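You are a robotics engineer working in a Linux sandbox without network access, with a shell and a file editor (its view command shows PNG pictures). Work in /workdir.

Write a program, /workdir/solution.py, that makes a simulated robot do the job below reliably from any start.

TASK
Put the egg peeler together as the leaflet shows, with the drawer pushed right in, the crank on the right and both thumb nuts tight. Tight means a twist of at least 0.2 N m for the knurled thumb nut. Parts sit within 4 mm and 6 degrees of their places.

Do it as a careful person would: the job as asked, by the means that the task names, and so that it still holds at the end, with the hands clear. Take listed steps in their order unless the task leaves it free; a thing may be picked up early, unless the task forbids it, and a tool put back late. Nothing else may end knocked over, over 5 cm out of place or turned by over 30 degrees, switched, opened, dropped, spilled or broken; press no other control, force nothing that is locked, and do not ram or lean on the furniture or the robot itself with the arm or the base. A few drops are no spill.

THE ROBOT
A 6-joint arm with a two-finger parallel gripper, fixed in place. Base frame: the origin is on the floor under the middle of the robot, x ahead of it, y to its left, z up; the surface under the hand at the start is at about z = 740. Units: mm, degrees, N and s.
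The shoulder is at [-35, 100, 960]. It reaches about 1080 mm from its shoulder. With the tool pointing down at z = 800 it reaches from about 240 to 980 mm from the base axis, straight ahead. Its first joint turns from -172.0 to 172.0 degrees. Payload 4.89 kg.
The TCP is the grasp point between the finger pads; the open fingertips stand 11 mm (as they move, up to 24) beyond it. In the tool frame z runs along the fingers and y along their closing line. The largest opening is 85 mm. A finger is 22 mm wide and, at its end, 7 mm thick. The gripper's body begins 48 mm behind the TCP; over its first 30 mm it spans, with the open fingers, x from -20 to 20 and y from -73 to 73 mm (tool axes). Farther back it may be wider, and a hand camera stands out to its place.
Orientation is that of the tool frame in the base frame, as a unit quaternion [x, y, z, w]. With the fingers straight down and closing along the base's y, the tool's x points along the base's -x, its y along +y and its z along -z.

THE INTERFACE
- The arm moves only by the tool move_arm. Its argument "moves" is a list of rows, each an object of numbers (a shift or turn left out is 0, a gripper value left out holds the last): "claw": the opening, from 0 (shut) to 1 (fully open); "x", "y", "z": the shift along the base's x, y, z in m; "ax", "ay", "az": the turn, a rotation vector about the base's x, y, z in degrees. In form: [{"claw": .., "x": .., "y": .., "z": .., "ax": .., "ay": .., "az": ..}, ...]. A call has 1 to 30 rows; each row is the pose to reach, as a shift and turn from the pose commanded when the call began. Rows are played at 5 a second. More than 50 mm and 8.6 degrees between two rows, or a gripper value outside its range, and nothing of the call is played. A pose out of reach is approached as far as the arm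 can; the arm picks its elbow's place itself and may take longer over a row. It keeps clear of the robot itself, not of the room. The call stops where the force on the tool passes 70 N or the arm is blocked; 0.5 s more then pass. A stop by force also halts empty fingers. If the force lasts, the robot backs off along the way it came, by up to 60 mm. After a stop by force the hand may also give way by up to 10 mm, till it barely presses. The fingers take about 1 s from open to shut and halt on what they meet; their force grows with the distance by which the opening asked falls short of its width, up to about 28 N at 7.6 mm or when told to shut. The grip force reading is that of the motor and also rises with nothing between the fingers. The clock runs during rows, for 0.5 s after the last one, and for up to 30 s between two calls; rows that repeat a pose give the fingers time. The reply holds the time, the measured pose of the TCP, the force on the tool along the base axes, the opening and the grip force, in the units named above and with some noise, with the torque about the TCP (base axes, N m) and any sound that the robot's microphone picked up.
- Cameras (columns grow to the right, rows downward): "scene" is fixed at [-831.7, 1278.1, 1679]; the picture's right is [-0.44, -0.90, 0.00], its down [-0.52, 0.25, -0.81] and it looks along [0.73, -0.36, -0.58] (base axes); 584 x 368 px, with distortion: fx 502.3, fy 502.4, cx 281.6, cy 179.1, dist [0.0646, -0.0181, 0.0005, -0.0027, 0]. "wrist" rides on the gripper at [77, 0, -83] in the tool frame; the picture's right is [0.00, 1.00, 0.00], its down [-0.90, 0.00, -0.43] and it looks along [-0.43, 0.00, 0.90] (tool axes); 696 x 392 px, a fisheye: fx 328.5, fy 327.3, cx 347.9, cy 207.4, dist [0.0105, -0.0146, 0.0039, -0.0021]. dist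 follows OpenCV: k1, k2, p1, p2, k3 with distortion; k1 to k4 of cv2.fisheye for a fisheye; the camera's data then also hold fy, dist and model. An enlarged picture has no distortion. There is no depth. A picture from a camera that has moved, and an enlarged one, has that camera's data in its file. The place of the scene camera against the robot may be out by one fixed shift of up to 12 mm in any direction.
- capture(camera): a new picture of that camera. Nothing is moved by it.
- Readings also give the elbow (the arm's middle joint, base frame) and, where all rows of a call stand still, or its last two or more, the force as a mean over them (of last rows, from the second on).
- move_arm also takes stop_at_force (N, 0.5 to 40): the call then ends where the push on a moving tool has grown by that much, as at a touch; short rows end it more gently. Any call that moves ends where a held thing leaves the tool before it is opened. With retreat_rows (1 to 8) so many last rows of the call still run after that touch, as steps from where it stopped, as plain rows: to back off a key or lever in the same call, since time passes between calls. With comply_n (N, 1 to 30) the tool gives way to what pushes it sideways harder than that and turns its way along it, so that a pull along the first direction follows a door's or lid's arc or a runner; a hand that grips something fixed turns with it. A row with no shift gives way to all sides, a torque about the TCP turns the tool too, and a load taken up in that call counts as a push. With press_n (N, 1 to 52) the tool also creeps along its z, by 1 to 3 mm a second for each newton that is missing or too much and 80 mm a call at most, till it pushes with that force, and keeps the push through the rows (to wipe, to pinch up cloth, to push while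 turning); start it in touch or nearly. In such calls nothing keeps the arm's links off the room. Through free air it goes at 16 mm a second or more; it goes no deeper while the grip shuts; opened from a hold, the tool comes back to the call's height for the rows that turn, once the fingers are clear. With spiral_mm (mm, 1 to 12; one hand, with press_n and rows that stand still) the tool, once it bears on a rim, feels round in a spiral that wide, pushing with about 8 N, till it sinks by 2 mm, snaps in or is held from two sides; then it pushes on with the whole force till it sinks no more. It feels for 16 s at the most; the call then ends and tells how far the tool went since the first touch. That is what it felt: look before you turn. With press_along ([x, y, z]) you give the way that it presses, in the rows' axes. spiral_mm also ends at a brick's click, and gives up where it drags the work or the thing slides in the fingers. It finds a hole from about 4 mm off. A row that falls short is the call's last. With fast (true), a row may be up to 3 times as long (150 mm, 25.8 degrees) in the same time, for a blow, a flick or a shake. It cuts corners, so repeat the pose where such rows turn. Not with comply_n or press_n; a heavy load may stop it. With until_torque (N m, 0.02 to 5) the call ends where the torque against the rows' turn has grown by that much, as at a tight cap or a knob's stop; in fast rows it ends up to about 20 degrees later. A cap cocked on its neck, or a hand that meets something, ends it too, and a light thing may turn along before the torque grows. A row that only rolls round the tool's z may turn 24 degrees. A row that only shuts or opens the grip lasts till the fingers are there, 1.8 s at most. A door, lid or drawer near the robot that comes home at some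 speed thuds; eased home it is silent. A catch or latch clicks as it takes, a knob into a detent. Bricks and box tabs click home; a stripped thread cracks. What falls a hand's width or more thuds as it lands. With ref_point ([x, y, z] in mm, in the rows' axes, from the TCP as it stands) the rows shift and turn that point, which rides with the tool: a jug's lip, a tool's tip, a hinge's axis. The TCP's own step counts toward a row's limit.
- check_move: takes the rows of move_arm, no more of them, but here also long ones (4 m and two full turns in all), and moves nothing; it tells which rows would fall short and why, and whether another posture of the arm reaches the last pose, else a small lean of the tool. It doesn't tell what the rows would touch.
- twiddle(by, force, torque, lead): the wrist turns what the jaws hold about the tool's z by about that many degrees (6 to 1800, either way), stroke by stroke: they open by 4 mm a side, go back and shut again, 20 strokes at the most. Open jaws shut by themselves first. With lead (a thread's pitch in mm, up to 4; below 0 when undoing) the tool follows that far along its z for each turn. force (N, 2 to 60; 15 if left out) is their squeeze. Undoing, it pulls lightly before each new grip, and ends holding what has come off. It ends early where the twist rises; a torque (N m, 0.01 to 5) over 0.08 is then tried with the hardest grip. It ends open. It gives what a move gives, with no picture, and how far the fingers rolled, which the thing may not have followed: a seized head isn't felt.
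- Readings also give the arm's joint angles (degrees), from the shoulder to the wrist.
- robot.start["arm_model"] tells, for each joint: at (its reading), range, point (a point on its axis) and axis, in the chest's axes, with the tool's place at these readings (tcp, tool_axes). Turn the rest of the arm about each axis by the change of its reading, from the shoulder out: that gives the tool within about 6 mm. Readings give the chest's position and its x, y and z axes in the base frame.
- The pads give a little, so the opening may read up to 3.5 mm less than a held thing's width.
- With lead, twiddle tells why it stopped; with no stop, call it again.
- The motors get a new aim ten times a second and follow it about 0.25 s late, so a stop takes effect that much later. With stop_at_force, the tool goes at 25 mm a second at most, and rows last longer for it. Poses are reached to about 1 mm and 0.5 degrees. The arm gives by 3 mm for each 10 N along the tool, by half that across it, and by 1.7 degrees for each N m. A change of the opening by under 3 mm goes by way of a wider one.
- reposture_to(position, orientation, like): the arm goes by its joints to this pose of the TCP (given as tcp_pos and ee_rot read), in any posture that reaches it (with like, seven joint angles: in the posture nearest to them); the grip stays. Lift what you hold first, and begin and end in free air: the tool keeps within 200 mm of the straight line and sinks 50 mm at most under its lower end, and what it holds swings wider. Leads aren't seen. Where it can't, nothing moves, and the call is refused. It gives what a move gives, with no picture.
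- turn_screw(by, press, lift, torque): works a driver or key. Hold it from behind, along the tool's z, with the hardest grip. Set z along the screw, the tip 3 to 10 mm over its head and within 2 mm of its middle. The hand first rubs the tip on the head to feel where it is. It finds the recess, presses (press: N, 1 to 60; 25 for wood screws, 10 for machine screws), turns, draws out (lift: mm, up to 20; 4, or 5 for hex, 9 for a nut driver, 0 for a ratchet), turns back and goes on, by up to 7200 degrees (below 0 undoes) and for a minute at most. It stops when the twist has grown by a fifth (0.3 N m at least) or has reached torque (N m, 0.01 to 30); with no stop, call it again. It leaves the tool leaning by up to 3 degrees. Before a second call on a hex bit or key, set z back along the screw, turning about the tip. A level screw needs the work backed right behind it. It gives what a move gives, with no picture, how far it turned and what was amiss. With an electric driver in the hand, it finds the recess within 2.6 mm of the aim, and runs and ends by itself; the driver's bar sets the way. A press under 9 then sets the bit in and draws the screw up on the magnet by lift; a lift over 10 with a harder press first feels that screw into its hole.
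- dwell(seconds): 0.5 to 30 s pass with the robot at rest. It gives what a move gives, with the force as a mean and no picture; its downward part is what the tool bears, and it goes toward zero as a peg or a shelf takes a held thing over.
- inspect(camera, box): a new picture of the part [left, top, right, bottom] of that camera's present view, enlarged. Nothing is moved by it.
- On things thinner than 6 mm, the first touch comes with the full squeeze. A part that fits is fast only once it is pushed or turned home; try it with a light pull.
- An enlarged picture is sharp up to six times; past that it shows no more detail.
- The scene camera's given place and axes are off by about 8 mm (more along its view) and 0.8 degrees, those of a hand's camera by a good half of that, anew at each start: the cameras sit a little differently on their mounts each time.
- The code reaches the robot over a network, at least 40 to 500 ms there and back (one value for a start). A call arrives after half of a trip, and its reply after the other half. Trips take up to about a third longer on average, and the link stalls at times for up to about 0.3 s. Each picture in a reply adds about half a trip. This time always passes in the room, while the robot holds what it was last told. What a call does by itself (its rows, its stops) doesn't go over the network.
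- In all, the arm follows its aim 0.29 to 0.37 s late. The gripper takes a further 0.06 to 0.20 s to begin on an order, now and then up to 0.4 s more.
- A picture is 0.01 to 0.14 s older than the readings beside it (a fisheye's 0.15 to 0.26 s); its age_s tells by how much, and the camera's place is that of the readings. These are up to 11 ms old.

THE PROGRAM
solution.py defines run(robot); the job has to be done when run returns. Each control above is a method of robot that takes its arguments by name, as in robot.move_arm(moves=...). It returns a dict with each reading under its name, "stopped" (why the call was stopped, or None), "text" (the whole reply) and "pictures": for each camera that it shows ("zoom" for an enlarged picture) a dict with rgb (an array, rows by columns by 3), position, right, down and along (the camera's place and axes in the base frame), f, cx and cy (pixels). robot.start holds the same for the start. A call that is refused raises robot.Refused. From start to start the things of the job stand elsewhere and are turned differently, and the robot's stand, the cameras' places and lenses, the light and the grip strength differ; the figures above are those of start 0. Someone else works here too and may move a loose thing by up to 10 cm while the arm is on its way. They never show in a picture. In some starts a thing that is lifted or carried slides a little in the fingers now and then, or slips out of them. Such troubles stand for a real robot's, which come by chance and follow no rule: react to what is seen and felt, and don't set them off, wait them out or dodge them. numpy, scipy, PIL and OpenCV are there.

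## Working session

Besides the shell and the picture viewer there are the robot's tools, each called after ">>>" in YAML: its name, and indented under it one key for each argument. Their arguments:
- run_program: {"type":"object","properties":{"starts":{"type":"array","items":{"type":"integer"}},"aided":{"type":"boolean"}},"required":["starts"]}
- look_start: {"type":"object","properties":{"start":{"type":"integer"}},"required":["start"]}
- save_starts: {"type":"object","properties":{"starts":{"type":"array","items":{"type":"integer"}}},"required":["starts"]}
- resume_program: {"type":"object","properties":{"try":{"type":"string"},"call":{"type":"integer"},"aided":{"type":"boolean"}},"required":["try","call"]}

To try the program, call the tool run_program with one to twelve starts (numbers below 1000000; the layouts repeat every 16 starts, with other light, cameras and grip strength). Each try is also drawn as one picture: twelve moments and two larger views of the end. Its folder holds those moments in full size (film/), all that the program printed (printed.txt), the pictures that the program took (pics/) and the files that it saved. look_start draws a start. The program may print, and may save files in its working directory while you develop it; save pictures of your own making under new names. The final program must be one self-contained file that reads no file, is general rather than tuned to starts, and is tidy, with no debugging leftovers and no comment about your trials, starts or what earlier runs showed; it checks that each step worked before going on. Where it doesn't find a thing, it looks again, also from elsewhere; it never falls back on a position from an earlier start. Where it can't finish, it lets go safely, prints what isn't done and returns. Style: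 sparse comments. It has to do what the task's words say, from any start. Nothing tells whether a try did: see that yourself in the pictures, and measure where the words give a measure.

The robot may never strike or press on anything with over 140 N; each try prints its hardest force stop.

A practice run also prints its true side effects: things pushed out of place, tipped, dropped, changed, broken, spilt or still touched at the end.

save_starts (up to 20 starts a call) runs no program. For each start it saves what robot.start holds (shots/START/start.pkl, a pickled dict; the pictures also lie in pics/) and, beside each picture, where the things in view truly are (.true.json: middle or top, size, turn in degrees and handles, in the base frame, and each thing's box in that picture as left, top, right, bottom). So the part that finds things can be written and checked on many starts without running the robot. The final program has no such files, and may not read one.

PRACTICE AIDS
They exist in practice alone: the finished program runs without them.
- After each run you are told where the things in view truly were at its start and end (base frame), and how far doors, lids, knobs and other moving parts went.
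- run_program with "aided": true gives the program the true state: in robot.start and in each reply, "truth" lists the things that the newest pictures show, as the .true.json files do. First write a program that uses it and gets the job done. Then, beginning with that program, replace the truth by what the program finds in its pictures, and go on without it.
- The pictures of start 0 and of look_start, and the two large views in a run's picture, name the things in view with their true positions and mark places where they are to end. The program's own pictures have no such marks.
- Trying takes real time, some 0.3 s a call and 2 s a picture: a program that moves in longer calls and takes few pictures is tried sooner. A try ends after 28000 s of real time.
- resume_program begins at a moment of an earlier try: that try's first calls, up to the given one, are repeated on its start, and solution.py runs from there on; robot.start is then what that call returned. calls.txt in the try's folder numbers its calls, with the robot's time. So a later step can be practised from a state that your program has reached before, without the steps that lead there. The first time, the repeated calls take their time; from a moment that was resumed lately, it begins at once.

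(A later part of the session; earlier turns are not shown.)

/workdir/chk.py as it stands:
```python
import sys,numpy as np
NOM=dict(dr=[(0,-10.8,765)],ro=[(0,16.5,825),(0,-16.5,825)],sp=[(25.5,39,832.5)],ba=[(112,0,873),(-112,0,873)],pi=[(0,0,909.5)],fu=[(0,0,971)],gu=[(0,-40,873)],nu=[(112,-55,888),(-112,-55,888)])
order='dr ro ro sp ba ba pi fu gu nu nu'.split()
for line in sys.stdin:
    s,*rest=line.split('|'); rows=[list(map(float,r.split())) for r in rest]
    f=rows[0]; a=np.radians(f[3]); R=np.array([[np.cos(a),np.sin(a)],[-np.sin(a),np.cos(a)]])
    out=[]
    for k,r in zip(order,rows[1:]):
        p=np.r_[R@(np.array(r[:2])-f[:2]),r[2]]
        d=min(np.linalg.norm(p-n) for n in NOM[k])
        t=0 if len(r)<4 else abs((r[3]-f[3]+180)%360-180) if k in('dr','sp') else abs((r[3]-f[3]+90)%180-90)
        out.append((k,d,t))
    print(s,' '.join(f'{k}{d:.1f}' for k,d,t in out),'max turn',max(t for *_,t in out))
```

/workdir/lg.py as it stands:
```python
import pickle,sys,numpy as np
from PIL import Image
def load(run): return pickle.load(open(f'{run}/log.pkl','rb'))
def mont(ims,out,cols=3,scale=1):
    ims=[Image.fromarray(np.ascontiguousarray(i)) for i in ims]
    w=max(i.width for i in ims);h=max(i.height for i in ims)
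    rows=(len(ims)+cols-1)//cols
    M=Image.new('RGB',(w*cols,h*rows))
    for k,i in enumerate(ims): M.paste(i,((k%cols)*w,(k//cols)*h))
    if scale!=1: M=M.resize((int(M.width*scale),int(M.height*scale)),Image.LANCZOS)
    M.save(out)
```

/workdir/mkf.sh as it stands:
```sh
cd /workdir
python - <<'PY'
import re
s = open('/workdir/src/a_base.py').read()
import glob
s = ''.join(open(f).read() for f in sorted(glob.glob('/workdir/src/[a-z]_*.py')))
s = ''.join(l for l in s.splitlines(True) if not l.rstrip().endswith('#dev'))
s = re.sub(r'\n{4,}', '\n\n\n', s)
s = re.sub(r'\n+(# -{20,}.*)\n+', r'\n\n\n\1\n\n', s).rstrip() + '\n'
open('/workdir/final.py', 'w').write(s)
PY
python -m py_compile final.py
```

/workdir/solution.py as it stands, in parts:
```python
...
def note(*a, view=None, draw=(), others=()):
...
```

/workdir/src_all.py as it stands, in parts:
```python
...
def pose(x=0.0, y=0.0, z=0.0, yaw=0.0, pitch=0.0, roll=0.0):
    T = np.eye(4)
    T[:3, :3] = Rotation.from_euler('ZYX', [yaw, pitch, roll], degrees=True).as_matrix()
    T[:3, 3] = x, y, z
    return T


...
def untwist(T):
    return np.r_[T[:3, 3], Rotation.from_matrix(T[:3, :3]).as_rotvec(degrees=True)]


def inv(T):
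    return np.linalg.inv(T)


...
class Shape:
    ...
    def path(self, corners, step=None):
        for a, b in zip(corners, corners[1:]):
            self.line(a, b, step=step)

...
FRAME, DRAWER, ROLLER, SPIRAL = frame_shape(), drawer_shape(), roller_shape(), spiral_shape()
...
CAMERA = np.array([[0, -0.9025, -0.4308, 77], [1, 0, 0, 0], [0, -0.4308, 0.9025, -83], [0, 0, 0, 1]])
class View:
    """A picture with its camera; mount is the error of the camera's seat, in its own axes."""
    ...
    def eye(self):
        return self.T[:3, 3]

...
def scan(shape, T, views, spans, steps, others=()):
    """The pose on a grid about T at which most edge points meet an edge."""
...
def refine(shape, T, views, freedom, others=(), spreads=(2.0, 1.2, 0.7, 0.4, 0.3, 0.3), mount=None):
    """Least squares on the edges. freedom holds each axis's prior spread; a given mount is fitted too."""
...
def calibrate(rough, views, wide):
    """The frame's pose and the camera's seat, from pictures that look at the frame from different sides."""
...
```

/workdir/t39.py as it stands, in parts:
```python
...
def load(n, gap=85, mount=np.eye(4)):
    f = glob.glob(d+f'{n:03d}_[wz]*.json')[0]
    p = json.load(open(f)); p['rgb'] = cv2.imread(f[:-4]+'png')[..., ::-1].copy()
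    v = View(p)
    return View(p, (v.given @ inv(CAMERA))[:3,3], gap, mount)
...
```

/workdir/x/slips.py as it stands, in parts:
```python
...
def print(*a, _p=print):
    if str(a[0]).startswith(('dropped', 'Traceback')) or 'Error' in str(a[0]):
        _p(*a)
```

```bash
cd /workdir; grep -v "also\|sunk\|second" runs/044_start156/log.txt | cut -c1-200; nproc; sh mkf.sh; python lint.py final.py | tail -4
```

```text
  26  449.3 follow <0.77 n2445> [ 1.01 -0.46  0.   -0.   -0.    0.01] 0 0 0
  26  449.3 loose [('water funnel', [516.1, 659.9, 738.8, -0.0]), ('spray pipe', [455.2, 421.7, 744.8, 46.7]), ('splash guard', [522.4, 358.3, 744.8, 46.8]), ('bearing bar', [348.9, 388.0, 738.8, 48.9
  26  449.3 seek wide bearing bar <0.72 n633> 0.15 [308.75 386.03 748.17] 88.94
  35  489.4 seek close bearing bar <0.85 n884> 0.34 [308.86 386.47 749.14] [ 0.73 -0.69  0.01] #0
  35  489.4 STEP left bar
  35  489.4 slide 12.88 1.68 18 (array([348.91, 388.02, 746.78]), array([ -4.24, -21.59,   0.  ]))
  38  522.5 pressed [0.1 0.5 0.7] [ 0.11 -0.47 -0.2   0.15  0.07  0.11]
  39  525.0 dragged [-0.1  2.   8.2] [10.69 18.04 -0.1   0.25  0.03  0.11]
  49  546.9 seek close bearing bar <0.92 n873> 0.38 [345.08 367.44 748.46] [-0.  0. -1.] #4
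  49  546.9 take bearing bar 1.54 0 [48.95 -0.    0.  ] [45.8  -0.02  0.01]
  51  568.4 spot bearing bar <0.96 n182> [-0.81  0.15  0.   -0.    0.    0.02] #8
  53  573.0 descend None [-0.29 -0.03 -0.18 -0.1  -0.05 -0.21] [ 0.  -0.1 -0.1]
  54  574.8 grip 17.90 18 33.40 [-0.05 -0.09  0.13]
  55  577.3 lifted 17.90 [-0.35 -0.17 -0.64] [-0.03  0.   -0.02]
  57  581.4 held bearing bar <0.94 n111> [-0.39  0.01 -0.18 -0.   -0.54  0.07] #9
  57  581.4 frame <0.69 n776> [-0.05  0.04  0.    0.   -0.   -0.03] #10
  65  598.0 nudged [0.28 0.37 0.34] [-0.71 -0.41  0.7 ]
  66  599.2 nudged [0.38 0.52 0.34] [0.36 0.21 2.5 ]
  72  608.7 confirm bearing bar <0.95 n438> [-0.77  0.42  1.33  0.88  0.09 -0.04] 1.56 #11
  72  608.7 STEP right bar
  72  608.7 aside bearing bar 6.09 -45 16 45.04 45.00 [-0.5  -0.87  0.  ] [346.17 444.41 803.78]
  74  618.8 spot bearing bar <0.68 n189> [ 0.26  0.13  0.    0.    0.   -0.03] #13
  76  623.5 descend None [ 0.01  0.53 -0.39 -0.09 -0.03 -0.21] [-0.4  0.   0.7]
  77  625.2 grip 16.30 16 33.70 [0.08 0.09 0.14]
  78  627.8 lifted 16.30 [-0.2  -0.06 -0.54] [ 0.03 -0.03 -0.03]
  81  636.0 held bearing bar <1.00 n88> [-0.14  0.    0.47  0.39  0.02 -0.01] #14
  97  673.5 seek close bearing bar <0.95 n722> 0.33 [342.27 437.25 804.9 ] [ 0.49  0.87 -0.  ] #15
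  97  673.5 aside bearing bar 3.92 -45 18 44.98 45.00 [0. 0. 1.] [306.17 485.48 738.78]
  99  695.7 spot bearing bar <0.98 n183> [ 0.03 -0.16 -0.   -0.    0.    0.11] #19
 101  700.4 descend None [-0.14 -0.31 -0.16  0.06 -0.07 -0.18] [-0.9  0.2  0.4]
 102  702.3 grip 17.90 18 34.10 [-0.04 -0.08 -0.06]
 103  704.8 lifted 17.90 [ 0.07  0.23 -0.19] [-0.01 -0.03  0.01]
 105  711.1 held bearing bar <0.98 n135> [-0.35  0.04  0.57 -0.35 -0.11  0.  ] #20
 122  751.2 seek close bearing bar <0.97 n912> 0.43 [305.79 485.97 748.07] [-0. -0.  1.] #21
 122  751.2 take bearing bar 0.48 0 [120.19  -0.     0.  ] [45.8  -0.02  0.01]
 124  769.1 spot bearing bar <0.90 n181> [-0.34  0.2   0.   -0.    0.    0.  ] #25
 126  773.8 descend None [-0.11 -0.07 -0.18 -0.04  0.16  0.09] [ 0.7  0.6 -0.3]
 127  775.5 grip 18.20 18 33.40 [-0.14  0.28  0.07]
 128  778.0 lifted 18.20 [ 0.06 -0.31 -0.5 ] [0. 0. 0.]
 130  782.4 held bearing bar <0.97 n150> [ 0.29  0.03 -0.35  0.01 -0.55 -0.03] #26
 130  782.4 frame <0.74 n642> [-0.05  0.47  0.    0.    0.   -0.38] #27
 138  799.2 nudged [0.77 0.92 0.48] [-1.76  0.94  2.1 ]
 139  800.2 nudged [0.77 0.92 0.48] [0.43 0.56 3.  ]
 145  808.6 confirm bearing bar <0.96 n394> [ 0.51  0.01  1.1   0.32 -0.08  0.11] 1.21 #28
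2
unused globals ['run']
unused attrs ['__iter__']
unknown attrs ['CELL', 'HALF', 'TURN', 'TURNS']
long lines []
```

```bash
cd /workdir && cp final.py solution.py && cp final.py sol_045_final.py && cp -r src src_045 && grep -c "note(\|#dev" solution.py; python -c "import solution"
```

```text
0
```

>>> run_program:
  starts: [158,159,160,161,162,163,164,165,166,167]

```text
start 158: the program ran to its end; ended at 1131 s after 349 calls; force stops 0; side effects: none; picture: runs/045_start158/film.png
truly, at the start (base frame, mm): egg peeler frame middle [331.0, 700.0, 817.0], turned -47.0 degrees; shell drawer middle [168.0, 562.0, 757.0], turned -50.0 degrees; rubber roller middle [63.0, 818.0, 761.0], turned 62.0 degrees; rubber roller middle [119.0, 787.0, 761.0], turned 62.0 degrees; feed spiral with crank middle [-55.0, 898.0, 752.0], turned 33.0 degrees; bearing bar middle [559.0, 758.0, 748.0], turned -137.0 degrees; bearing bar middle [307.0, 398.0, 748.0], turned 131.0 degrees; copper spray pipe middle [493.0, 349.0, 790.0], turned 45.0 degrees; water funnel middle [366.0, 360.0, 773.0], turned -146.0 degrees; splash guard middle [558.0, 284.0, 783.0], turned 45.0 degrees; knurled thumb nut middle [415.0, 478.0, 747.0], turned 66.0 degrees; knurled thumb nut middle [386.0, 524.0, 747.0], turned -172.0 degrees
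truly, at the end (base frame, mm): egg peeler frame middle [331.0, 700.0, 817.0], turned -47.0 degrees; shell drawer middle [323.0, 692.0, 765.0], turned -47.0 degrees; rubber roller middle [342.0, 711.0, 825.0], turned 133.0 degrees; rubber roller middle [319.0, 689.0, 825.0], turned 133.0 degrees; feed spiral with crank middle [373.0, 705.0, 833.0], turned -47.0 degrees; bearing bar middle [255.0, 781.0, 873.0], turned 133.0 degrees; bearing bar middle [408.0, 617.0, 873.0], turned 133.0 degrees; copper spray pipe middle [331.0, 700.0, 909.0], turned 133.0 degrees; water funnel middle [331.0, 699.0, 971.0], turned -119.0 degrees; splash guard middle [301.0, 673.0, 873.0], turned 133.0 degrees; knurled thumb nut middle [214.0, 744.0, 888.0], turned 35.0 degrees; knurled thumb nut middle [367.0, 580.0, 888.0], turned 158.0 degrees
feed spiral: it slipped out of the fingers
The egg peeler is put together.

start 159: the program ran to its end; ended at 987 s after 347 calls; force stops 0; side effects: none; picture: runs/045_start159/film.png
truly, at the start (base frame, mm): egg peeler frame middle [361.0, 650.0, 817.0], turned 119.0 degrees; shell drawer middle [114.0, 543.0, 757.0], turned -49.0 degrees; rubber roller middle [18.0, 767.0, 761.0], turned 33.0 degrees; rubber roller middle [200.0, 758.0, 755.0], turned -137.0 degrees; feed spiral with crank middle [-82.0, 864.0, 752.0], turned 57.0 degrees; bearing bar middle [264.0, 390.0, 748.0], turned -117.0 degrees; bearing bar middle [367.0, 291.0, 748.0], turned 143.0 degrees; copper spray pipe middle [558.0, 404.0, 790.0], turned 47.0 degrees; water funnel middle [576.0, 685.0, 773.0], turned 81.0 degrees; splash guard middle [624.0, 341.0, 783.0], turned 47.0 degrees; knurled thumb nut middle [305.0, 458.0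, 747.0], turned -85.0 degrees; knurled thumb nut middle [455.0, 394.0, 747.0], turned -20.0 degrees; funnel block middle [481.0, 481.0, 750.0], turned -45.0 degrees; roller rest middle [36.0, 740.0, 749.0], turned -57.0 degrees
truly, at the end (base frame, mm): egg peeler frame middle [360.0, 693.0, 817.0], turned 45.0 degrees; shell drawer middle [368.0, 685.0, 765.0], turned 45.0 degrees; rubber roller middle [374.0, 683.0, 825.0], turned 45.0 degrees; rubber roller middle [349.0, 705.0, 825.0], turned -135.0 degrees; feed spiral with crank middle [352.0, 735.0, 833.0], turned 45.0 degrees; bearing bar middle [440.0, 772.0, 873.0], turned 45.0 degrees; bearing bar middle [282.0, 613.0, 873.0], turned -135.0 degrees; copper spray pipe middle [361.0, 693.0, 909.0], turned -135.0 degrees; water funnel middle [361.0, 693.0, 971.0], turned 96.0 degrees; splash guard middle [388.0, 664.0, 873.0], turned 45.0 degrees; knurled thumb nut middle [320.0, 574.0, 888.0], turned -96.0 degrees; knurled thumb nut middle [478.0, 733.0, 888.0], turned -59.0 degrees
front roller: the fingers met something above the rubber roller
The egg peeler is put together.

start 160: the program ran to its end; ended at 1029 s after 311 calls; force stops 0; side effects: none; picture: runs/045_start160/film.png
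truly, at the start (base frame, mm): egg peeler frame middle [332.0, 825.0, 817.0], turned -172.0 degrees; shell drawer middle [149.0, 631.0, 757.0], turned -71.0 degrees; rubber roller middle [-31.0, 820.0, 761.0], turned 47.0 degrees; rubber roller middle [16.0, 776.0, 761.0], turned 47.0 degrees; feed spiral with crank middle [-72.0, 925.0, 752.0], turned 44.0 degrees; bearing bar middle [273.0, 522.0, 748.0], turned -50.0 degrees; bearing bar middle [307.0, 456.0, 748.0], turned 107.0 degrees; copper spray pipe middle [432.0, 404.0, 790.0], turned 57.0 degrees; water funnel middle [578.0, 619.0, 773.0], turned 8.0 degrees; splash guard middle [510.0, 355.0, 783.0], turned 57.0 degrees; knurled thumb nut middle [368.0, 620.0, 747.0], turned 16.0 degrees; knurled thumb nut middle [369.0, 522.0, 747.0], turned -46.0 degrees; roller rest middle [-7.0, 798.0, 749.0], turned -43.0 degrees
truly, at the end (base frame, mm): egg peeler frame middle [261.0, 780.0, 817.0], turned -51.0 degrees; shell drawer middle [252.0, 773.0, 765.0], turned -51.0 degrees; rubber roller middle [275.0, 790.0, 825.0], turned 129.0 degrees; rubber roller middle [249.0, 769.0, 825.0], turned 129.0 degrees; feed spiral with crank middle [303.0, 782.0, 833.0], turned -51.0 degrees; bearing bar middle [192.0, 867.0, 873.0], turned -51.0 degrees; bearing bar middle [331.0, 692.0, 873.0], turned 128.0 degrees; copper spray pipe middle [262.0, 779.0, 909.0], turned 129.0 degrees; water funnel middle [262.0, 779.0, 971.0], turned 31.0 degrees; splash guard middle [230.0, 755.0, 873.0], turned 129.0 degrees; knurled thumb nut middle [288.0, 658.0, 888.0], turned -45.0 degrees; knurled thumb nut middle [148.0, 833.0, 888.0], turned -74.0 degrees
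The egg peeler is put together.

start 161: the program ran to its end; ended at 2072 s after 582 calls; force stops 0; side effects: none; picture: runs/045_start161/film.png
truly, at the start (base frame, mm): egg peeler frame middle [427.0, 731.0, 817.0], turned 104.0 degrees; shell drawer middle [288.0, 546.0, 757.0], turned -33.0 degrees; rubber roller middle [123.0, 780.0, 761.0], turned 44.0 degrees; rubber roller middle [168.0, 734.0, 761.0], turned 44.0 degrees; feed spiral with crank middle [19.0, 872.0, 752.0], turned 45.0 degrees; bearing bar middle [364.0, 417.0, 748.0], turned -46.0 degrees; bearing bar middle [443.0, 423.0, 748.0], turned -47.0 degrees; copper spray pipe middle [521.0, 370.0, 790.0], turned 62.0 degrees; water funnel middle [659.0, 685.0, 773.0], turned 140.0 degrees; splash guard middle [602.0, 327.0, 783.0], turned 62.0 degrees; knurled thumb nut middle [431.0, 486.0, 747.0], turned -26.0 degrees; knurled thumb nut middle [512.0, 508.0, 747.0], turned -164.0 degrees; drying stand middle [561.0, 349.0, 752.0], turned -28.0 degrees
truly, at the end (base frame, mm): egg peeler frame middle [393.0, 746.0, 817.0], turned 21.0 degrees; shell drawer middle [398.0, 736.0, 765.0], turned 21.0 degrees; rubber roller middle [388.0, 762.0, 825.0], turned 21.0 degrees; rubber roller middle [399.0, 730.0, 825.0], turned 21.0 degrees; feed spiral with crank middle [405.0, 788.0, 833.0], turned 21.0 degrees; bearing bar middle [289.0, 707.0, 873.0], turned 21.0 degrees; bearing bar middle [499.0, 786.0, 873.0], turned 21.0 degrees; copper spray pipe middle [521.0, 370.0, 790.0], turned 62.0 degrees; water funnel middle [659.0, 685.0, 773.0], turned 140.0 degrees; splash guard middle [552.0, 358.0, 756.0], turned 60.0 degrees; knurled thumb nut middle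 [308.0, 655.0, 888.0], turned -42.0 degrees; knurled thumb nut middle [518.0, 735.0, 888.0], turned 177.0 degrees; drying stand middle [561.0, 349.0, 752.0], turned -28.0 degrees; funnel block middle [552.0, 552.0, 750.0], turned -45.0 degrees
splash guard: it slipped out of the fingers
splash guard: the splash guard is out of reach
splash guard: the splash guard is out of reach
splash guard: the splash guard is out of reach
splash guard: the splash guard is out of reach
splash guard: the splash guard is out of reach
splash guard: the splash guard is out of reach
Not done: splash guard, spray pipe, funnel

start 162: the program ran to its end; ended at 945 s after 306 calls; force stops 0; side effects: none; picture: runs/045_start162/film.png
truly, at the start (base frame, mm): egg peeler frame middle [338.0, 764.0, 817.0], turned -104.0 degrees; shell drawer middle [109.0, 663.0, 757.0], turned 136.0 degrees; rubber roller middle [45.0, 937.0, 761.0], turned 50.0 degrees; rubber roller middle [94.0, 895.0, 761.0], turned 50.0 degrees; feed spiral with crank middle [-129.0, 946.0, 752.0], turned 64.0 degrees; bearing bar middle [266.0, 463.0, 748.0], turned -162.0 degrees; bearing bar middle [631.0, 365.0, 748.0], turned -78.0 degrees; copper spray pipe middle [424.0, 453.0, 790.0], turned 45.0 degrees; water funnel middle [453.0, 590.0, 778.0], turned -21.0 degrees; splash guard middle [489.0, 387.0, 783.0], turned 45.0 degrees; knurled thumb nut middle [283.0, 544.0, 747.0], turned 68.0 degrees; knurled thumb nut middle [366.0, 577.0, 747.0], turned -70.0 degrees; funnel block middle [453.0, 590.0, 750.0], turned -21.0 degrees; drying stand middle [456.0, 421.0, 752.0], turned -45.0 degrees
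truly, at the end (base frame, mm): egg peeler frame middle [289.0, 765.0, 817.0], turned -59.0 degrees; shell drawer middle [279.0, 760.0, 765.0], turned -59.0 degrees; rubber roller middle [304.0, 774.0, 825.0], turned 121.0 degrees; rubber roller middle [274.0, 756.0, 825.0], turned 121.0 degrees; feed spiral with crank middle [339.0, 766.0, 833.0], turned -59.0 degrees; bearing bar middle [347.0, 668.0, 873.0], turned 121.0 degrees; bearing bar middle [232.0, 861.0, 873.0], turned -59.0 degrees; copper spray pipe middle [289.0, 765.0, 909.0], turned 121.0 degrees; water funnel middle [289.0, 765.0, 971.0], turned -5.0 degrees; splash guard middle [255.0, 745.0, 873.0], turned 121.0 degrees; knurled thumb nut middle [299.0, 641.0, 888.0], turned 13.0 degrees; knurled thumb nut middle [185.0, 833.0, 888.0], turned -109.0 degrees
The egg peeler is put together.

start 163: the program ran to its end; ended at 1161 s after 394 calls; force stops 0; side effects: none; picture: runs/045_start163/film.png
truly, at the start (base frame, mm): egg peeler frame middle [406.0, 815.0, 817.0], turned -44.0 degrees; shell drawer middle [231.0, 594.0, 757.0], turned -39.0 degrees; rubber roller middle [68.0, 828.0, 761.0], turned 72.0 degrees; rubber roller middle [313.0, 699.0, 755.0], turned 132.0 degrees; feed spiral with crank middle [-28.0, 930.0, 752.0], turned 38.0 degrees; bearing bar middle [348.0, 468.0, 748.0], turned 129.0 degrees; bearing bar middle [394.0, 388.0, 748.0], turned -31.0 degrees; copper spray pipe middle [583.0, 471.0, 790.0], turned 47.0 degrees; water funnel middle [592.0, 809.0, 773.0], turned 142.0 degrees; splash guard middle [651.0, 409.0, 783.0], turned 47.0 degrees; knurled thumb nut middle [509.0, 672.0, 747.0], turned 21.0 degrees; knurled thumb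 nut middle [426.0, 533.0, 747.0], turned -36.0 degrees; drying stand middle [616.0, 441.0, 752.0], turned -43.0 degrees; funnel block middle [516.0, 587.0, 750.0], turned -45.0 degrees
truly, at the end (base frame, mm): egg peeler frame middle [326.0, 761.0, 817.0], turned -29.0 degrees; shell drawer middle [320.0, 751.0, 765.0], turned -29.0 degrees; rubber roller middle [318.0, 746.0, 825.0], turned 151.0 degrees; rubber roller middle [334.0, 776.0, 825.0], turned 151.0 degrees; feed spiral with crank middle [368.0, 776.0, 833.0], turned -29.0 degrees; bearing bar middle [229.0, 815.0, 873.0], turned 151.0 degrees; bearing bar middle [424.0, 706.0, 873.0], turned -29.0 degrees; copper spray pipe middle [327.0, 760.0, 909.0], turned 151.0 degrees; water funnel middle [327.0, 761.0, 971.0], turned 135.0 degrees; splash guard middle [307.0, 726.0, 873.0], turned 151.0 degrees; knurled thumb nut middle [397.0, 658.0, 888.0], turned -25.0 degrees; knurled thumb nut middle [201.0, 768.0, 888.0], turned -49.0 degrees
spray pipe: it slipped out of the fingers
The egg peeler is put together.

start 164: the program ran to its end; ended at 1288 s after 428 calls; force stops 0; side effects: none; picture: runs/045_start164/film.png
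truly, at the start (base frame, mm): egg peeler frame middle [748.0, 383.0, 817.0], turned 48.0 degrees; shell drawer middle [527.0, 450.0, 757.0], turned -90.0 degrees; rubber roller middle [575.0, 742.0, 761.0], turned -9.0 degrees; rubber roller middle [565.0, 678.0, 761.0], turned -9.0 degrees; feed spiral with crank middle [579.0, 857.0, 752.0], turned 0.0 degrees; bearing bar middle [426.0, 409.0, 748.0], turned -4.0 degrees; bearing bar middle [499.0, 169.0, 748.0], turned -76.0 degrees; copper spray pipe middle [704.0, 85.0, 790.0], turned 7.0 degrees; water funnel middle [777.0, 191.0, 778.0], turned -103.0 degrees; splash guard middle [715.0, -6.0, 783.0], turned 7.0 degrees; knurled thumb nut middle [605.0, 214.0, 747.0], turned -18.0 degrees; knurled thumb nut middle [657.0, 174.0, 747.0], turned 84.0 degrees; drying stand middle [710.0, 40.0, 752.0], turned -83.0 degrees
truly, at the end (base frame, mm): egg peeler frame middle [748.0, 408.0, 817.0], turned -49.0 degrees; shell drawer middle [739.0, 401.0, 765.0], turned -49.0 degrees; rubber roller middle [760.0, 419.0, 825.0], turned -49.0 degrees; rubber roller middle [736.0, 397.0, 825.0], turned -49.0 degrees; feed spiral with crank middle [790.0, 411.0, 833.0], turned -49.0 degrees; bearing bar middle [822.0, 323.0, 873.0], turned -49.0 degrees; bearing bar middle [675.0, 492.0, 873.0], turned -49.0 degrees; copper spray pipe middle [748.0, 407.0, 909.0], turned 131.0 degrees; water funnel middle [749.0, 408.0, 971.0], turned -109.0 degrees; splash guard middle [716.0, 382.0, 873.0], turned -49.0 degrees; knurled thumb nut middle [780.0, 287.0, 888.0], turned -17.0 degrees; knurled thumb nut middle [633.0, 456.0, 888.0], turned 84.0 degrees
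drawer: the fingers met something above the shell drawer
left bar: the fingers missed the bearing bar
spray pipe: it slipped out of the fingers
The egg peeler is put together.

start 165: the program ran to its end; ended at 910 s after 306 calls; force stops 0; side effects: none; picture: runs/045_start165/film.png
truly, at the start (base frame, mm): egg peeler frame middle [309.0, 757.0, 817.0], turned -42.0 degrees; shell drawer middle [182.0, 612.0, 757.0], turned -44.0 degrees; rubber roller middle [123.0, 899.0, 761.0], turned 49.0 degrees; rubber roller middle [172.0, 858.0, 761.0], turned 49.0 degrees; feed spiral with crank middle [-56.0, 944.0, 752.0], turned 54.0 degrees; bearing bar middle [328.0, 454.0, 748.0], turned -44.0 degrees; bearing bar middle [279.0, 472.0, 748.0], turned -34.0 degrees; copper spray pipe middle [514.0, 467.0, 790.0], turned 37.0 degrees; water funnel middle [483.0, 671.0, 778.0], turned -58.0 degrees; splash guard middle [569.0, 394.0, 783.0], turned 37.0 degrees; knurled thumb nut middle [399.0, 572.0, 747.0], turned 104.0 degrees; knurled thumb nut middle [393.0, 462.0, 747.0], turned -46.0 degrees; drying stand middle [541.0, 431.0, 752.0], turned -53.0 degrees
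truly, at the end (base frame, mm): egg peeler frame middle [326.0, 776.0, 817.0], turned -19.0 degrees; shell drawer middle [322.0, 766.0, 765.0], turned -19.0 degrees; rubber roller middle [319.0, 760.0, 825.0], turned -19.0 degrees; rubber roller middle [331.0, 792.0, 825.0], turned -19.0 degrees; feed spiral with crank middle [363.0, 807.0, 833.0], turned -19.0 degrees; bearing bar middle [220.0, 813.0, 873.0], turned -19.0 degrees; bearing bar middle [432.0, 739.0, 873.0], turned -19.0 degrees; copper spray pipe middle [326.0, 777.0, 909.0], turned 161.0 degrees; water funnel middle [326.0, 776.0, 971.0], turned -167.0 degrees; splash guard middle [312.0, 739.0, 873.0], turned -19.0 degrees; knurled thumb nut middle [202.0, 762.0, 888.0], turned 102.0 degrees; knurled thumb nut middle [413.0, 687.0, 888.0], turned 2.0 degrees
The egg peeler is put together.

start 166: the program ran to its end; ended at 972 s after 333 calls; force stops 0; side effects: none; picture: runs/045_start166/film.png
truly, at the start (base frame, mm): egg peeler frame middle [332.0, 728.0, 817.0], turned -89.0 degrees; shell drawer middle [48.0, 613.0, 757.0], turned 138.0 degrees; rubber roller middle [-54.0, 811.0, 761.0], turned 42.0 degrees; rubber roller middle [-11.0, 763.0, 761.0], turned 42.0 degrees; feed spiral with crank middle [-115.0, 912.0, 752.0], turned 33.0 degrees; bearing bar middle [237.0, 523.0, 748.0], turned -59.0 degrees; bearing bar middle [265.0, 419.0, 748.0], turned -36.0 degrees; copper spray pipe middle [449.0, 409.0, 790.0], turned 49.0 degrees; water funnel middle [440.0, 517.0, 778.0], turned -24.0 degrees; splash guard middle [519.0, 350.0, 783.0], turned 49.0 degrees; knurled thumb nut middle [320.0, 497.0, 747.0], turned -38.0 degrees; knurled thumb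 nut middle [386.0, 434.0, 747.0], turned -64.0 degrees; roller rest middle [-32.0, 787.0, 749.0], turned -48.0 degrees
truly, at the end (base frame, mm): egg peeler frame middle [332.0, 728.0, 817.0], turned -89.0 degrees; shell drawer middle [321.0, 729.0, 765.0], turned -89.0 degrees; rubber roller middle [349.0, 729.0, 825.0], turned 91.0 degrees; rubber roller middle [315.0, 727.0, 825.0], turned 91.0 degrees; feed spiral with crank middle [367.0, 706.0, 833.0], turned -89.0 degrees; bearing bar middle [334.0, 616.0, 873.0], turned -89.0 degrees; bearing bar middle [331.0, 840.0, 873.0], turned -89.0 degrees; copper spray pipe middle [332.0, 728.0, 909.0], turned 91.0 degrees; water funnel middle [333.0, 728.0, 971.0], turned -13.0 degrees; splash guard middle [293.0, 728.0, 873.0], turned 91.0 degrees; knurled thumb nut middle [275.0, 839.0, 888.0], turned -47.0 degrees; knurled thumb nut middle [279.0, 615.0, 888.0], turned -135.0 degrees
drawer: the fingers met something above the shell drawer
The egg peeler is put together.

start 167: the program ran to its end; ended at 965 s after 322 calls; force stops 0; side effects: none; picture: runs/045_start167/film.png
truly, at the start (base frame, mm): egg peeler frame middle [301.0, 719.0, 817.0], turned -47.0 degrees; shell drawer middle [144.0, 581.0, 757.0], turned 24.0 degrees; rubber roller middle [6.0, 787.0, 761.0], turned 56.0 degrees; rubber roller middle [59.0, 751.0, 761.0], turned 56.0 degrees; feed spiral with crank middle [-98.0, 948.0, 752.0], turned 46.0 degrees; bearing bar middle [220.0, 440.0, 748.0], turned -64.0 degrees; bearing bar middle [296.0, 402.0, 748.0], turned -21.0 degrees; copper spray pipe middle [414.0, 371.0, 790.0], turned 52.0 degrees; water funnel middle [431.0, 580.0, 778.0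], turned -37.0 degrees; splash guard middle [487.0, 314.0, 783.0], turned 52.0 degrees; knurled thumb nut middle [373.0, 515.0, 747.0], turned -108.0 degrees; drying stand middle [450.0, 343.0, 752.0], turned -38.0 degrees; funnel block middle [431.0, 580.0, 750.0], turned -37.0 degrees
truly, at the end (base frame, mm): egg peeler frame middle [298.0, 723.0, 817.0], turned -33.0 degrees; shell drawer middle [293.0, 713.0, 765.0], turned -33.0 degrees; rubber roller middle [306.0, 736.0, 825.0], turned 147.0 degrees; rubber roller middle [288.0, 709.0, 825.0], turned 147.0 degrees; feed spiral with crank middle [341.0, 745.0, 833.0], turned -33.0 degrees; bearing bar middle [393.0, 662.0, 873.0], turned -33.0 degrees; bearing bar middle [204.0, 783.0, 873.0], turned -33.0 degrees; copper spray pipe middle [299.0, 723.0, 909.0], turned 147.0 degrees; water funnel middle [298.0, 723.0, 971.0], turned -130.0 degrees; splash guard middle [277.0, 689.0, 873.0], turned 147.0 degrees; knurled thumb nut middle [174.0, 737.0, 888.0], turned -124.0 degrees; knurled thumb nut middle [362.0, 616.0, 888.0], turned -111.0 degrees
The egg peeler is put together.
```

```bash
cd /workdir && python chk.py <<'E'
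158|331 700 817 -47|323 692 765 -47|342 711 825 133|319 689 825 133|373 705 833 -47|255 781 873 133|408 617 873 133|331 700 909 133|331 699 971|301 673 873 133|214 744 888|367 580 888
159|360 693 817 45|368 685 765 45|374 683 825 45|349 705 825 -135|352 735 833 45|440 772 873 45|282 613 873 -135|361 693 909 -135|361 693 971|388 664 873 45|320 574 888|478 733 888
160|261 780 817 -51|252 773 765 -51|275 790 825 129|249 769 825 129|303 782 833 -51|192 867 873 -51|331 692 873 128|262 779 909 129|262 779 971|230 755 873 129|288 658 888|148 833 888
162|289 765 817 -59|279 760 765 -59|304 774 825 121|274 756 825 121|339 766 833 -59|347 668 873 121|232 861 873 -59|289 765 909 121|289 765 971|255 745 873 121|299 641 888|185 833 888
163|326 761 817 -29|320 751 765 -29|318 746 825 151|334 776 825 151|368 776 833 -29|229 815 873 151|424 706 873 -29|327 760 909 151|327 761 971|307 726 873 151|397 658 888|201 768 888
164|748 408 817 -49|739 401 765 -49|760 419 825 -49|736 397 825 -49|790 411 833 -49|822 323 873 -49|675 492 873 -49|748 407 909 131|749 408 971|716 382 873 -49|780 287 888|633 456 888
165|326 776 817 -19|322 766 765 -19|319 760 825 -19|331 792 825 -19|363 807 833 -19|220 813 873 -19|432 739 873 -19|326 777 909 161|326 776 971|312 739 873 -19|202 762 888|413 687 888
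166|332 728 817 -89|321 729 765 -89|349 729 825 91|315 727 825 91|367 706 833 -89|334 616 873 -89|331 840 873 -89|332 728 909 91|333 728 971|293 728 873 91|275 839 888|279 615 888
167|298 723 817 -33|293 713 765 -33|306 736 825 147|288 709 825 147|341 745 833 -33|393 662 873 -33|204 783 873 -33|299 723 909 147|298 723 971|277 689 873 147|174 737 888|362 616 888
E
ls runs/045_start161/pics | grep png | sed -n '1,20p;75,140p' | tr '\n' ' '; echo; grep -n "twiddle" runs/045_start161/calls.txt | tail -1; sed -n 255,330p runs/045_start161/calls.txt | tr '\n' ';'; echo; for s in 164 166; do ls runs/045_start$s/pics | grep png | sed -n '12,45p' | tr '\n' ' '; echo; done
```

```text
158 dr0.6 ro1.1 ro0.3 sp4.9 ba1.0 ba1.3 pi0.5 fu1.0 gu0.8 nu0.6 nu0.6 max turn 0.0
159 dr0.5 ro2.9 ro0.7 sp4.0 ba0.8 ba1.4 pi1.1 fu1.0 gu0.8 nu1.0 nu0.3 max turn 0.0
160 dr0.6 ro1.2 ro1.0 sp5.2 ba1.5 ba1.1 pi1.5 fu1.4 gu0.2 nu0.8 nu0.6 max turn 1.0
162 dr0.9 ro1.0 ro1.0 sp4.4 ba1.0 ba0.7 pi0.5 fu0.0 gu0.7 nu0.6 nu0.9 max turn 0.0
163 dr0.9 ro0.6 ro0.6 sp6.8 ba1.0 ba0.7 pi1.5 fu1.0 gu0.4 nu0.7 nu0.9 max turn 0.0
164 dr0.9 ro0.5 ro0.5 sp5.4 ba0.7 ba0.7 pi1.1 fu1.0 gu1.8 nu0.4 nu0.4 max turn 0.0
165 dr0.5 ro1.7 ro0.5 sp2.5 ba0.5 ba0.5 pi1.1 fu0.0 gu1.3 nu1.6 nu1.1 max turn 0.0
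166 dr1.2 ro0.9 ro0.9 sp5.3 ba0.0 ba1.0 pi0.5 fu1.0 gu1.2 nu0.1 nu0.1 max turn 0.0
167 dr1.3 ro1.3 ro1.0 sp3.2 ba1.1 ba1.0 pi1.1 fu0.0 gu0.9 nu0.9 nu0.1 max turn 0.0
000_scene.png 000_wrist.png 002_wrist.png 005_wrist.png 007_wrist.png 010_wrist.png 012_wrist.png 015_wrist.png 017_wrist.png 020_wrist.png 022_wrist.png 025_wrist.png 029_zoom.png 032_zoom.png 035_zoom.png 037_zoom.png 040_zoom.png 051_zoom.png 054_zoom.png 057_zoom.png 345_zoom.png 347_zoom.png 349_zoom.png 353_wrist.png 355_wrist.png 357_wrist.png 359_wrist.png 361_wrist.png 363_wrist.png 365_wrist.png 367_wrist.png 369_wrist.png 371_wrist.png 373_zoom.png 375_zoom.png 377_zoom.png 381_zoom.png 383_zoom.png 385_zoom.png 387_zoom.png 390_zoom.png 392_zoom.png 394_zoom.png 396_zoom.png 400_wrist.png 402_wrist.png 404_wrist.png 406_wrist.png 408_wrist.png 410_wrist.png 412_wrist.png 414_wrist.png 416_wrist.png 418_wrist.png 420_zoom.png 422_zoom.png 424_zoom.png 428_zoom.png 430_zoom.png 432_zoom.png 434_zoom.png 437_zoom.png 439_zoom.png 441_zoom.png 443_zoom.png 447_wrist.png 449_wrist.png 451_wrist.png 453_wrist.png 455_wrist.png 457_wrist.png 459_wrist.png 461_wrist.png 463_wrist.png 465_wrist.png 467_zoom.png 469_zoom.png 471_zoom.png 475_zoom.png 477_zoom.png 479_zoom.png 481_zoom.png 484_zoom.png 486_zoom.png 488_zoom.png 490_zoom.png 
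244:244 913.3 s twiddle
255 936.6 s move_arm;256 939.4 s move_arm;257 942.4 s move_arm;258 946.4 s move_arm;259 948.9 s move_arm;260 949.2 s capture;261 952.1 s move_arm;262 952.5 s capture;263 955.3 s move_arm;264 955.7 s capture;265 958.1 s move_arm;266 958.5 s capture;267 961.4 s move_arm;268 961.8 s capture;269 964.6 s move_arm;270 965.0 s capture;271 967.6 s move_arm;272 968.0 s capture;273 971.0 s move_arm;274 971.4 s capture;275 974.4 s move_arm;276 974.8 s capture;277 977.9 s move_arm;278 978.3 s capture;279 984.7 s move_arm;280 985.1 s inspect;281 989.9 s move_arm;282 990.3 s inspect;283 995.4 s move_arm;284 995.8 s inspect;285 1019.5 s move_arm;286 1022.3 s move_arm;287 1022.6 s inspect;288 1028.1 s move_arm;289 1028.5 s inspect;290 1031.5 s move_arm;291 1031.9 s inspect;292 1036.7 s move_arm;293 1037.1 s inspect;294 1053.0 s move_arm;295 1055.2 s move_arm;296 1055.6 s inspect;297 1060.8 s move_arm;298 1061.2 s inspect;299 1064.2 s move_arm;300 1064.6 s inspect;301 1069.4 s move_arm;302 1069.9 s inspect;303 1088.1 s move_arm;304 1092.9 s move_arm;305 1093.3 s capture;306 1096.1 s move_arm;307 1096.5 s capture;308 1099.3 s move_arm;309 1099.7 s capture;310 1102.3 s move_arm;311 1102.7 s capture;312 1105.5 s move_arm;313 1105.9 s capture;314 1108.7 s move_arm;315 1109.1 s capture;316 1111.7 s move_arm;317 1112.1 s capture;318 1115.2 s move_arm;319 1115.6 s capture;320 1118.6 s move_arm;321 1119.0 s capture;322 1122.0 s move_arm;323 1122.4 s capture;324 1128.0 s move_arm;325 1128.4 s inspect;326 1133.4 s move_arm;327 1133.8 s inspect;328 1138.7 s move_arm;329 1139.0 s inspect;330 1161.7 s move_arm;
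025_wrist.png 029_zoom.png 032_zoom.png 034_zoom.png 037_zoom.png 039_zoom.png 051_zoom.png 054_zoom.png 056_zoom.png 067_zoom.png 070_zoom.png 072_zoom.png 075_zoom.png 081_wrist.png 083_wrist.png 086_wrist.png 088_wrist.png 090_wrist.png 092_wrist.png 095_wrist.png 097_wrist.png 099_wrist.png 101_wrist.png 104_zoom.png 106_zoom.png 108_zoom.png 111_zoom.png 119_wrist.png 136_zoom.png 138_zoom.png 141_zoom.png 147_zoom.png 163_zoom.png 165_zoom.png 
025_wrist.png 029_zoom.png 032_zoom.png 034_zoom.png 037_zoom.png 039_zoom.png 043_zoom.png 050_wrist.png 052_wrist.png 055_wrist.png 057_wrist.png 059_wrist.png 062_wrist.png 064_wrist.png 066_wrist.png 069_wrist.png 071_wrist.png 074_zoom.png 076_zoom.png 079_zoom.png 083_zoom.png 091_wrist.png 109_zoom.png 111_zoom.png 114_zoom.png 121_zoom.png 135_zoom.png 138_zoom.png 140_zoom.png 147_zoom.png 158_zoom.png 160_zoom.png 164_zoom.png 172_zoom.png 
```

View /workdir/runs/045_start161/film.png

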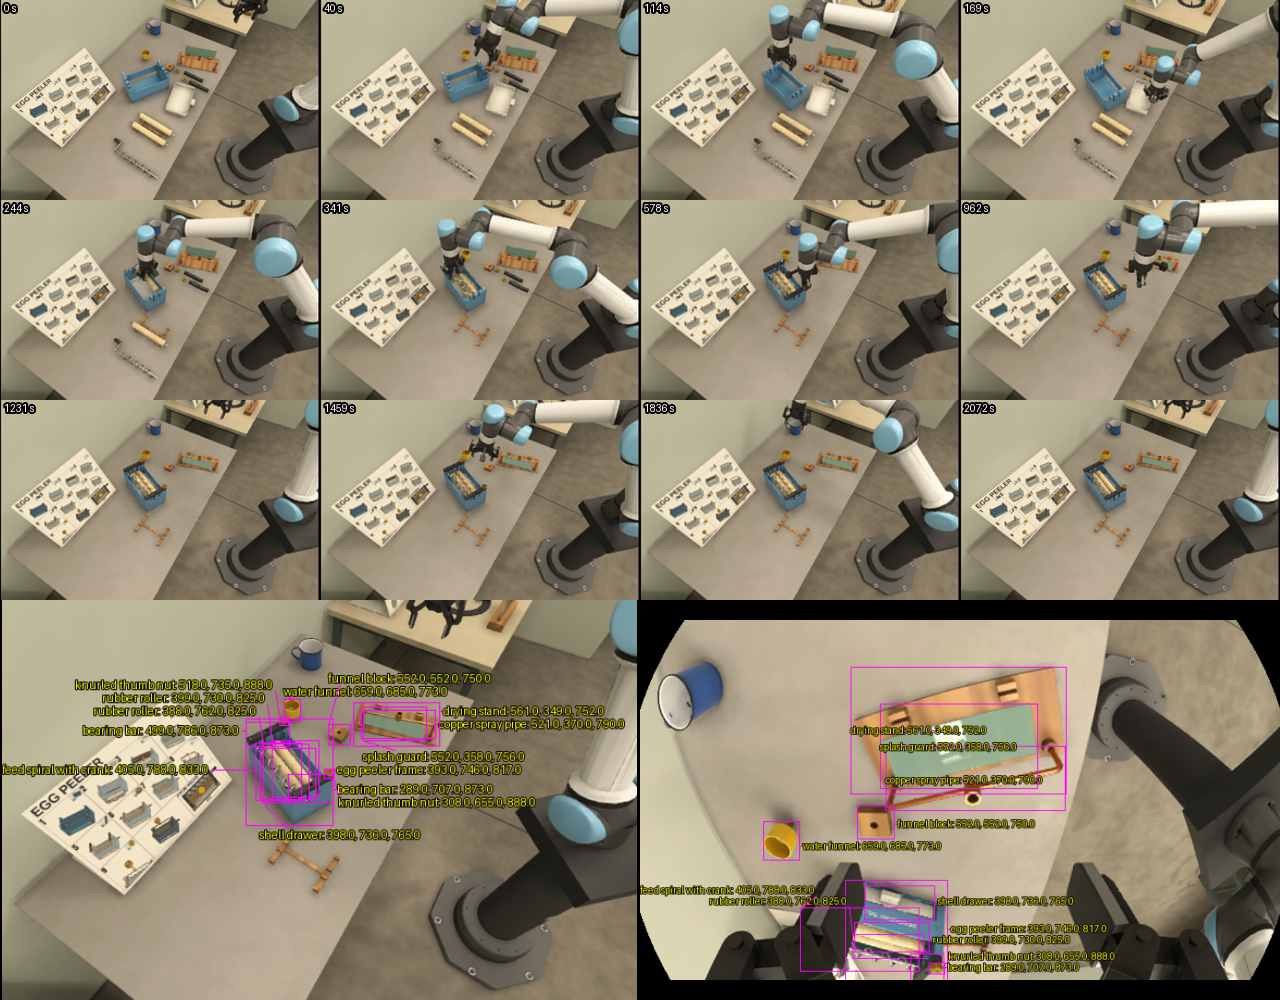

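View /workdir/runs/045_start166/film.png

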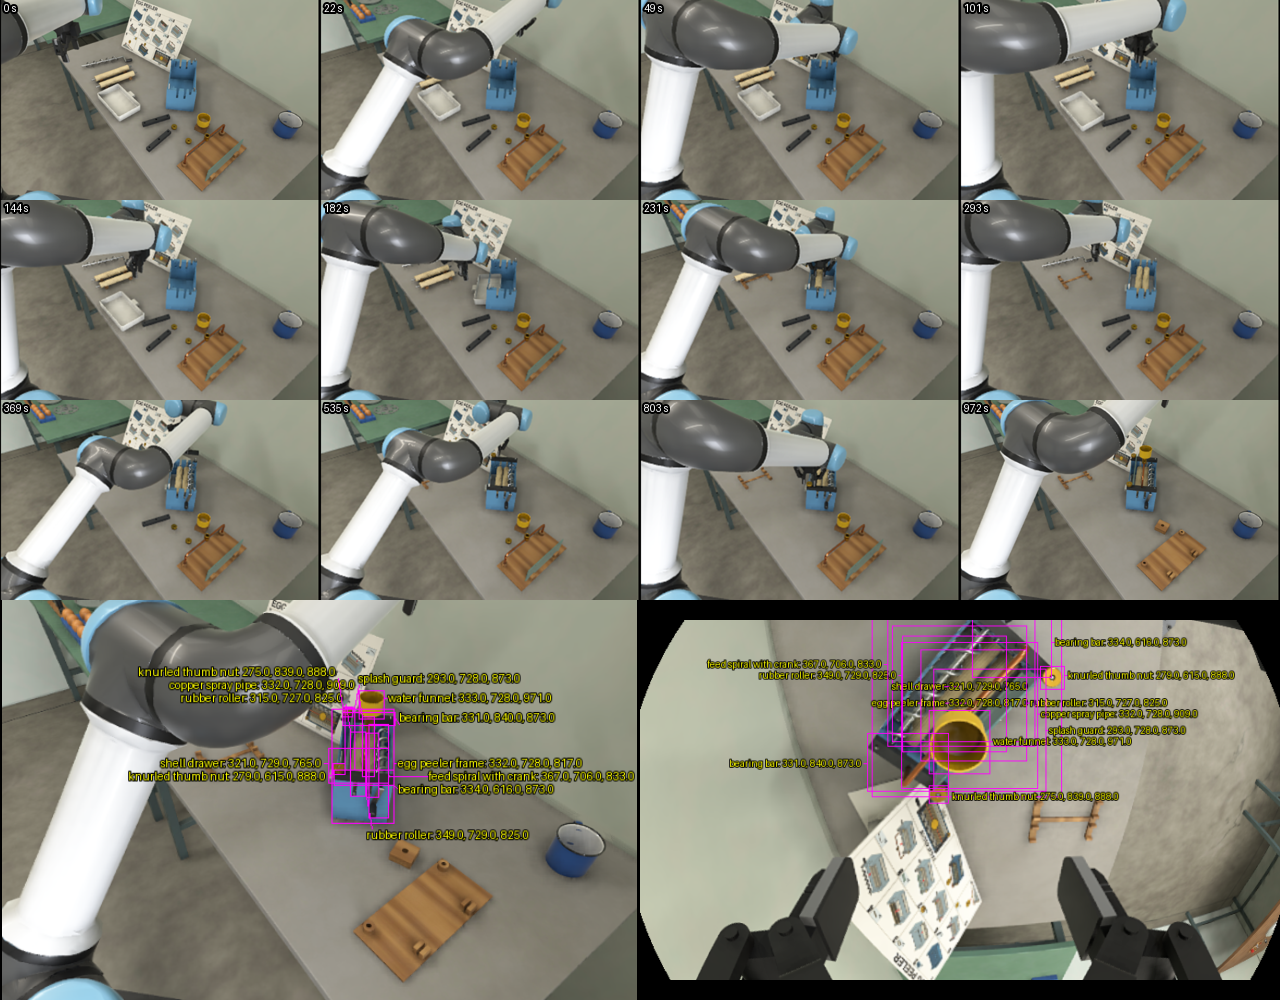

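>>> save_starts:
  starts: [161]

```text
shots/161: start.pkl, pics/000_scene.true.json, pics/000_wrist.true.json
```

```bash
cd /workdir && ls runs/045_start161/pics | grep png | sed -n '52,80p' | tr '\n' ' '; cat > t161.py <<'E'
import dev, pickle, glob, json, time, os
from dev import *
d='runs/045_start161/pics/'
M = np.eye(4)
def ld(n, gap=85):
    f = glob.glob(d+f'{n:03d}_[wz]*.json')[0]
    p = json.load(open(f)); p['rgb'] = cv2.imread(f[:-4]+'png')[..., ::-1].copy()
    v = View(p)
    return View(p, (v.given @ inv(CAMERA))[:3,3], gap, M)
if not os.path.exists('c161.pkl'):
    w0 = [ld(n, 6) for n in (2,5,7,10,12,15,17,20,22,25)]
    v0 = [ld(n) for n in (29,32,35,37,40)]
    fit = calibrate(pose(427,731,740,104), v0[2::-1]+v0[3:], w0)
    M = fit.mount
    v = [ld(n) for n in (373,375,377)]
    T = scan(FRAME, pose(393,746,fit.T[2,3],21), v, (5,5,0,0,0,2), (.5,.5,1,1,1,.3))
    f = refine(FRAME, T, v, (5,5,0,0,0,3)); print(fit.support, f.support, untwist(f.T))
    pickle.dump((f.T, M), open('c161.pkl','wb'))
    mont([ld(n).rgb for n in (381,383,385,387)], 'v/a.png', 2, 1)
F, M = pickle.load(open('c161.pkl','rb'))
E
time python t161.py
```

```text
266_zoom.png 272_zoom.png 293_zoom.png 295_zoom.png 297_zoom.png 305_wrist.png 307_wrist.png 309_wrist.png 311_wrist.png 313_wrist.png 316_wrist.png 318_wrist.png 320_wrist.png 322_wrist.png 324_wrist.png 326_zoom.png 328_zoom.png 330_zoom.png 334_zoom.png 336_zoom.png 338_zoom.png 340_zoom.png 343_zoom.png 345_zoom.png 347_zoom.png 349_zoom.png 353_wrist.png 355_wrist.png 357_wrist.png 0.7695227265357971 0.500774621963501 [394.29 745.48 738.6    0.     0.    20.92]
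real	0m4.722s
user	0m5.664s
sys	0m0.108s
```

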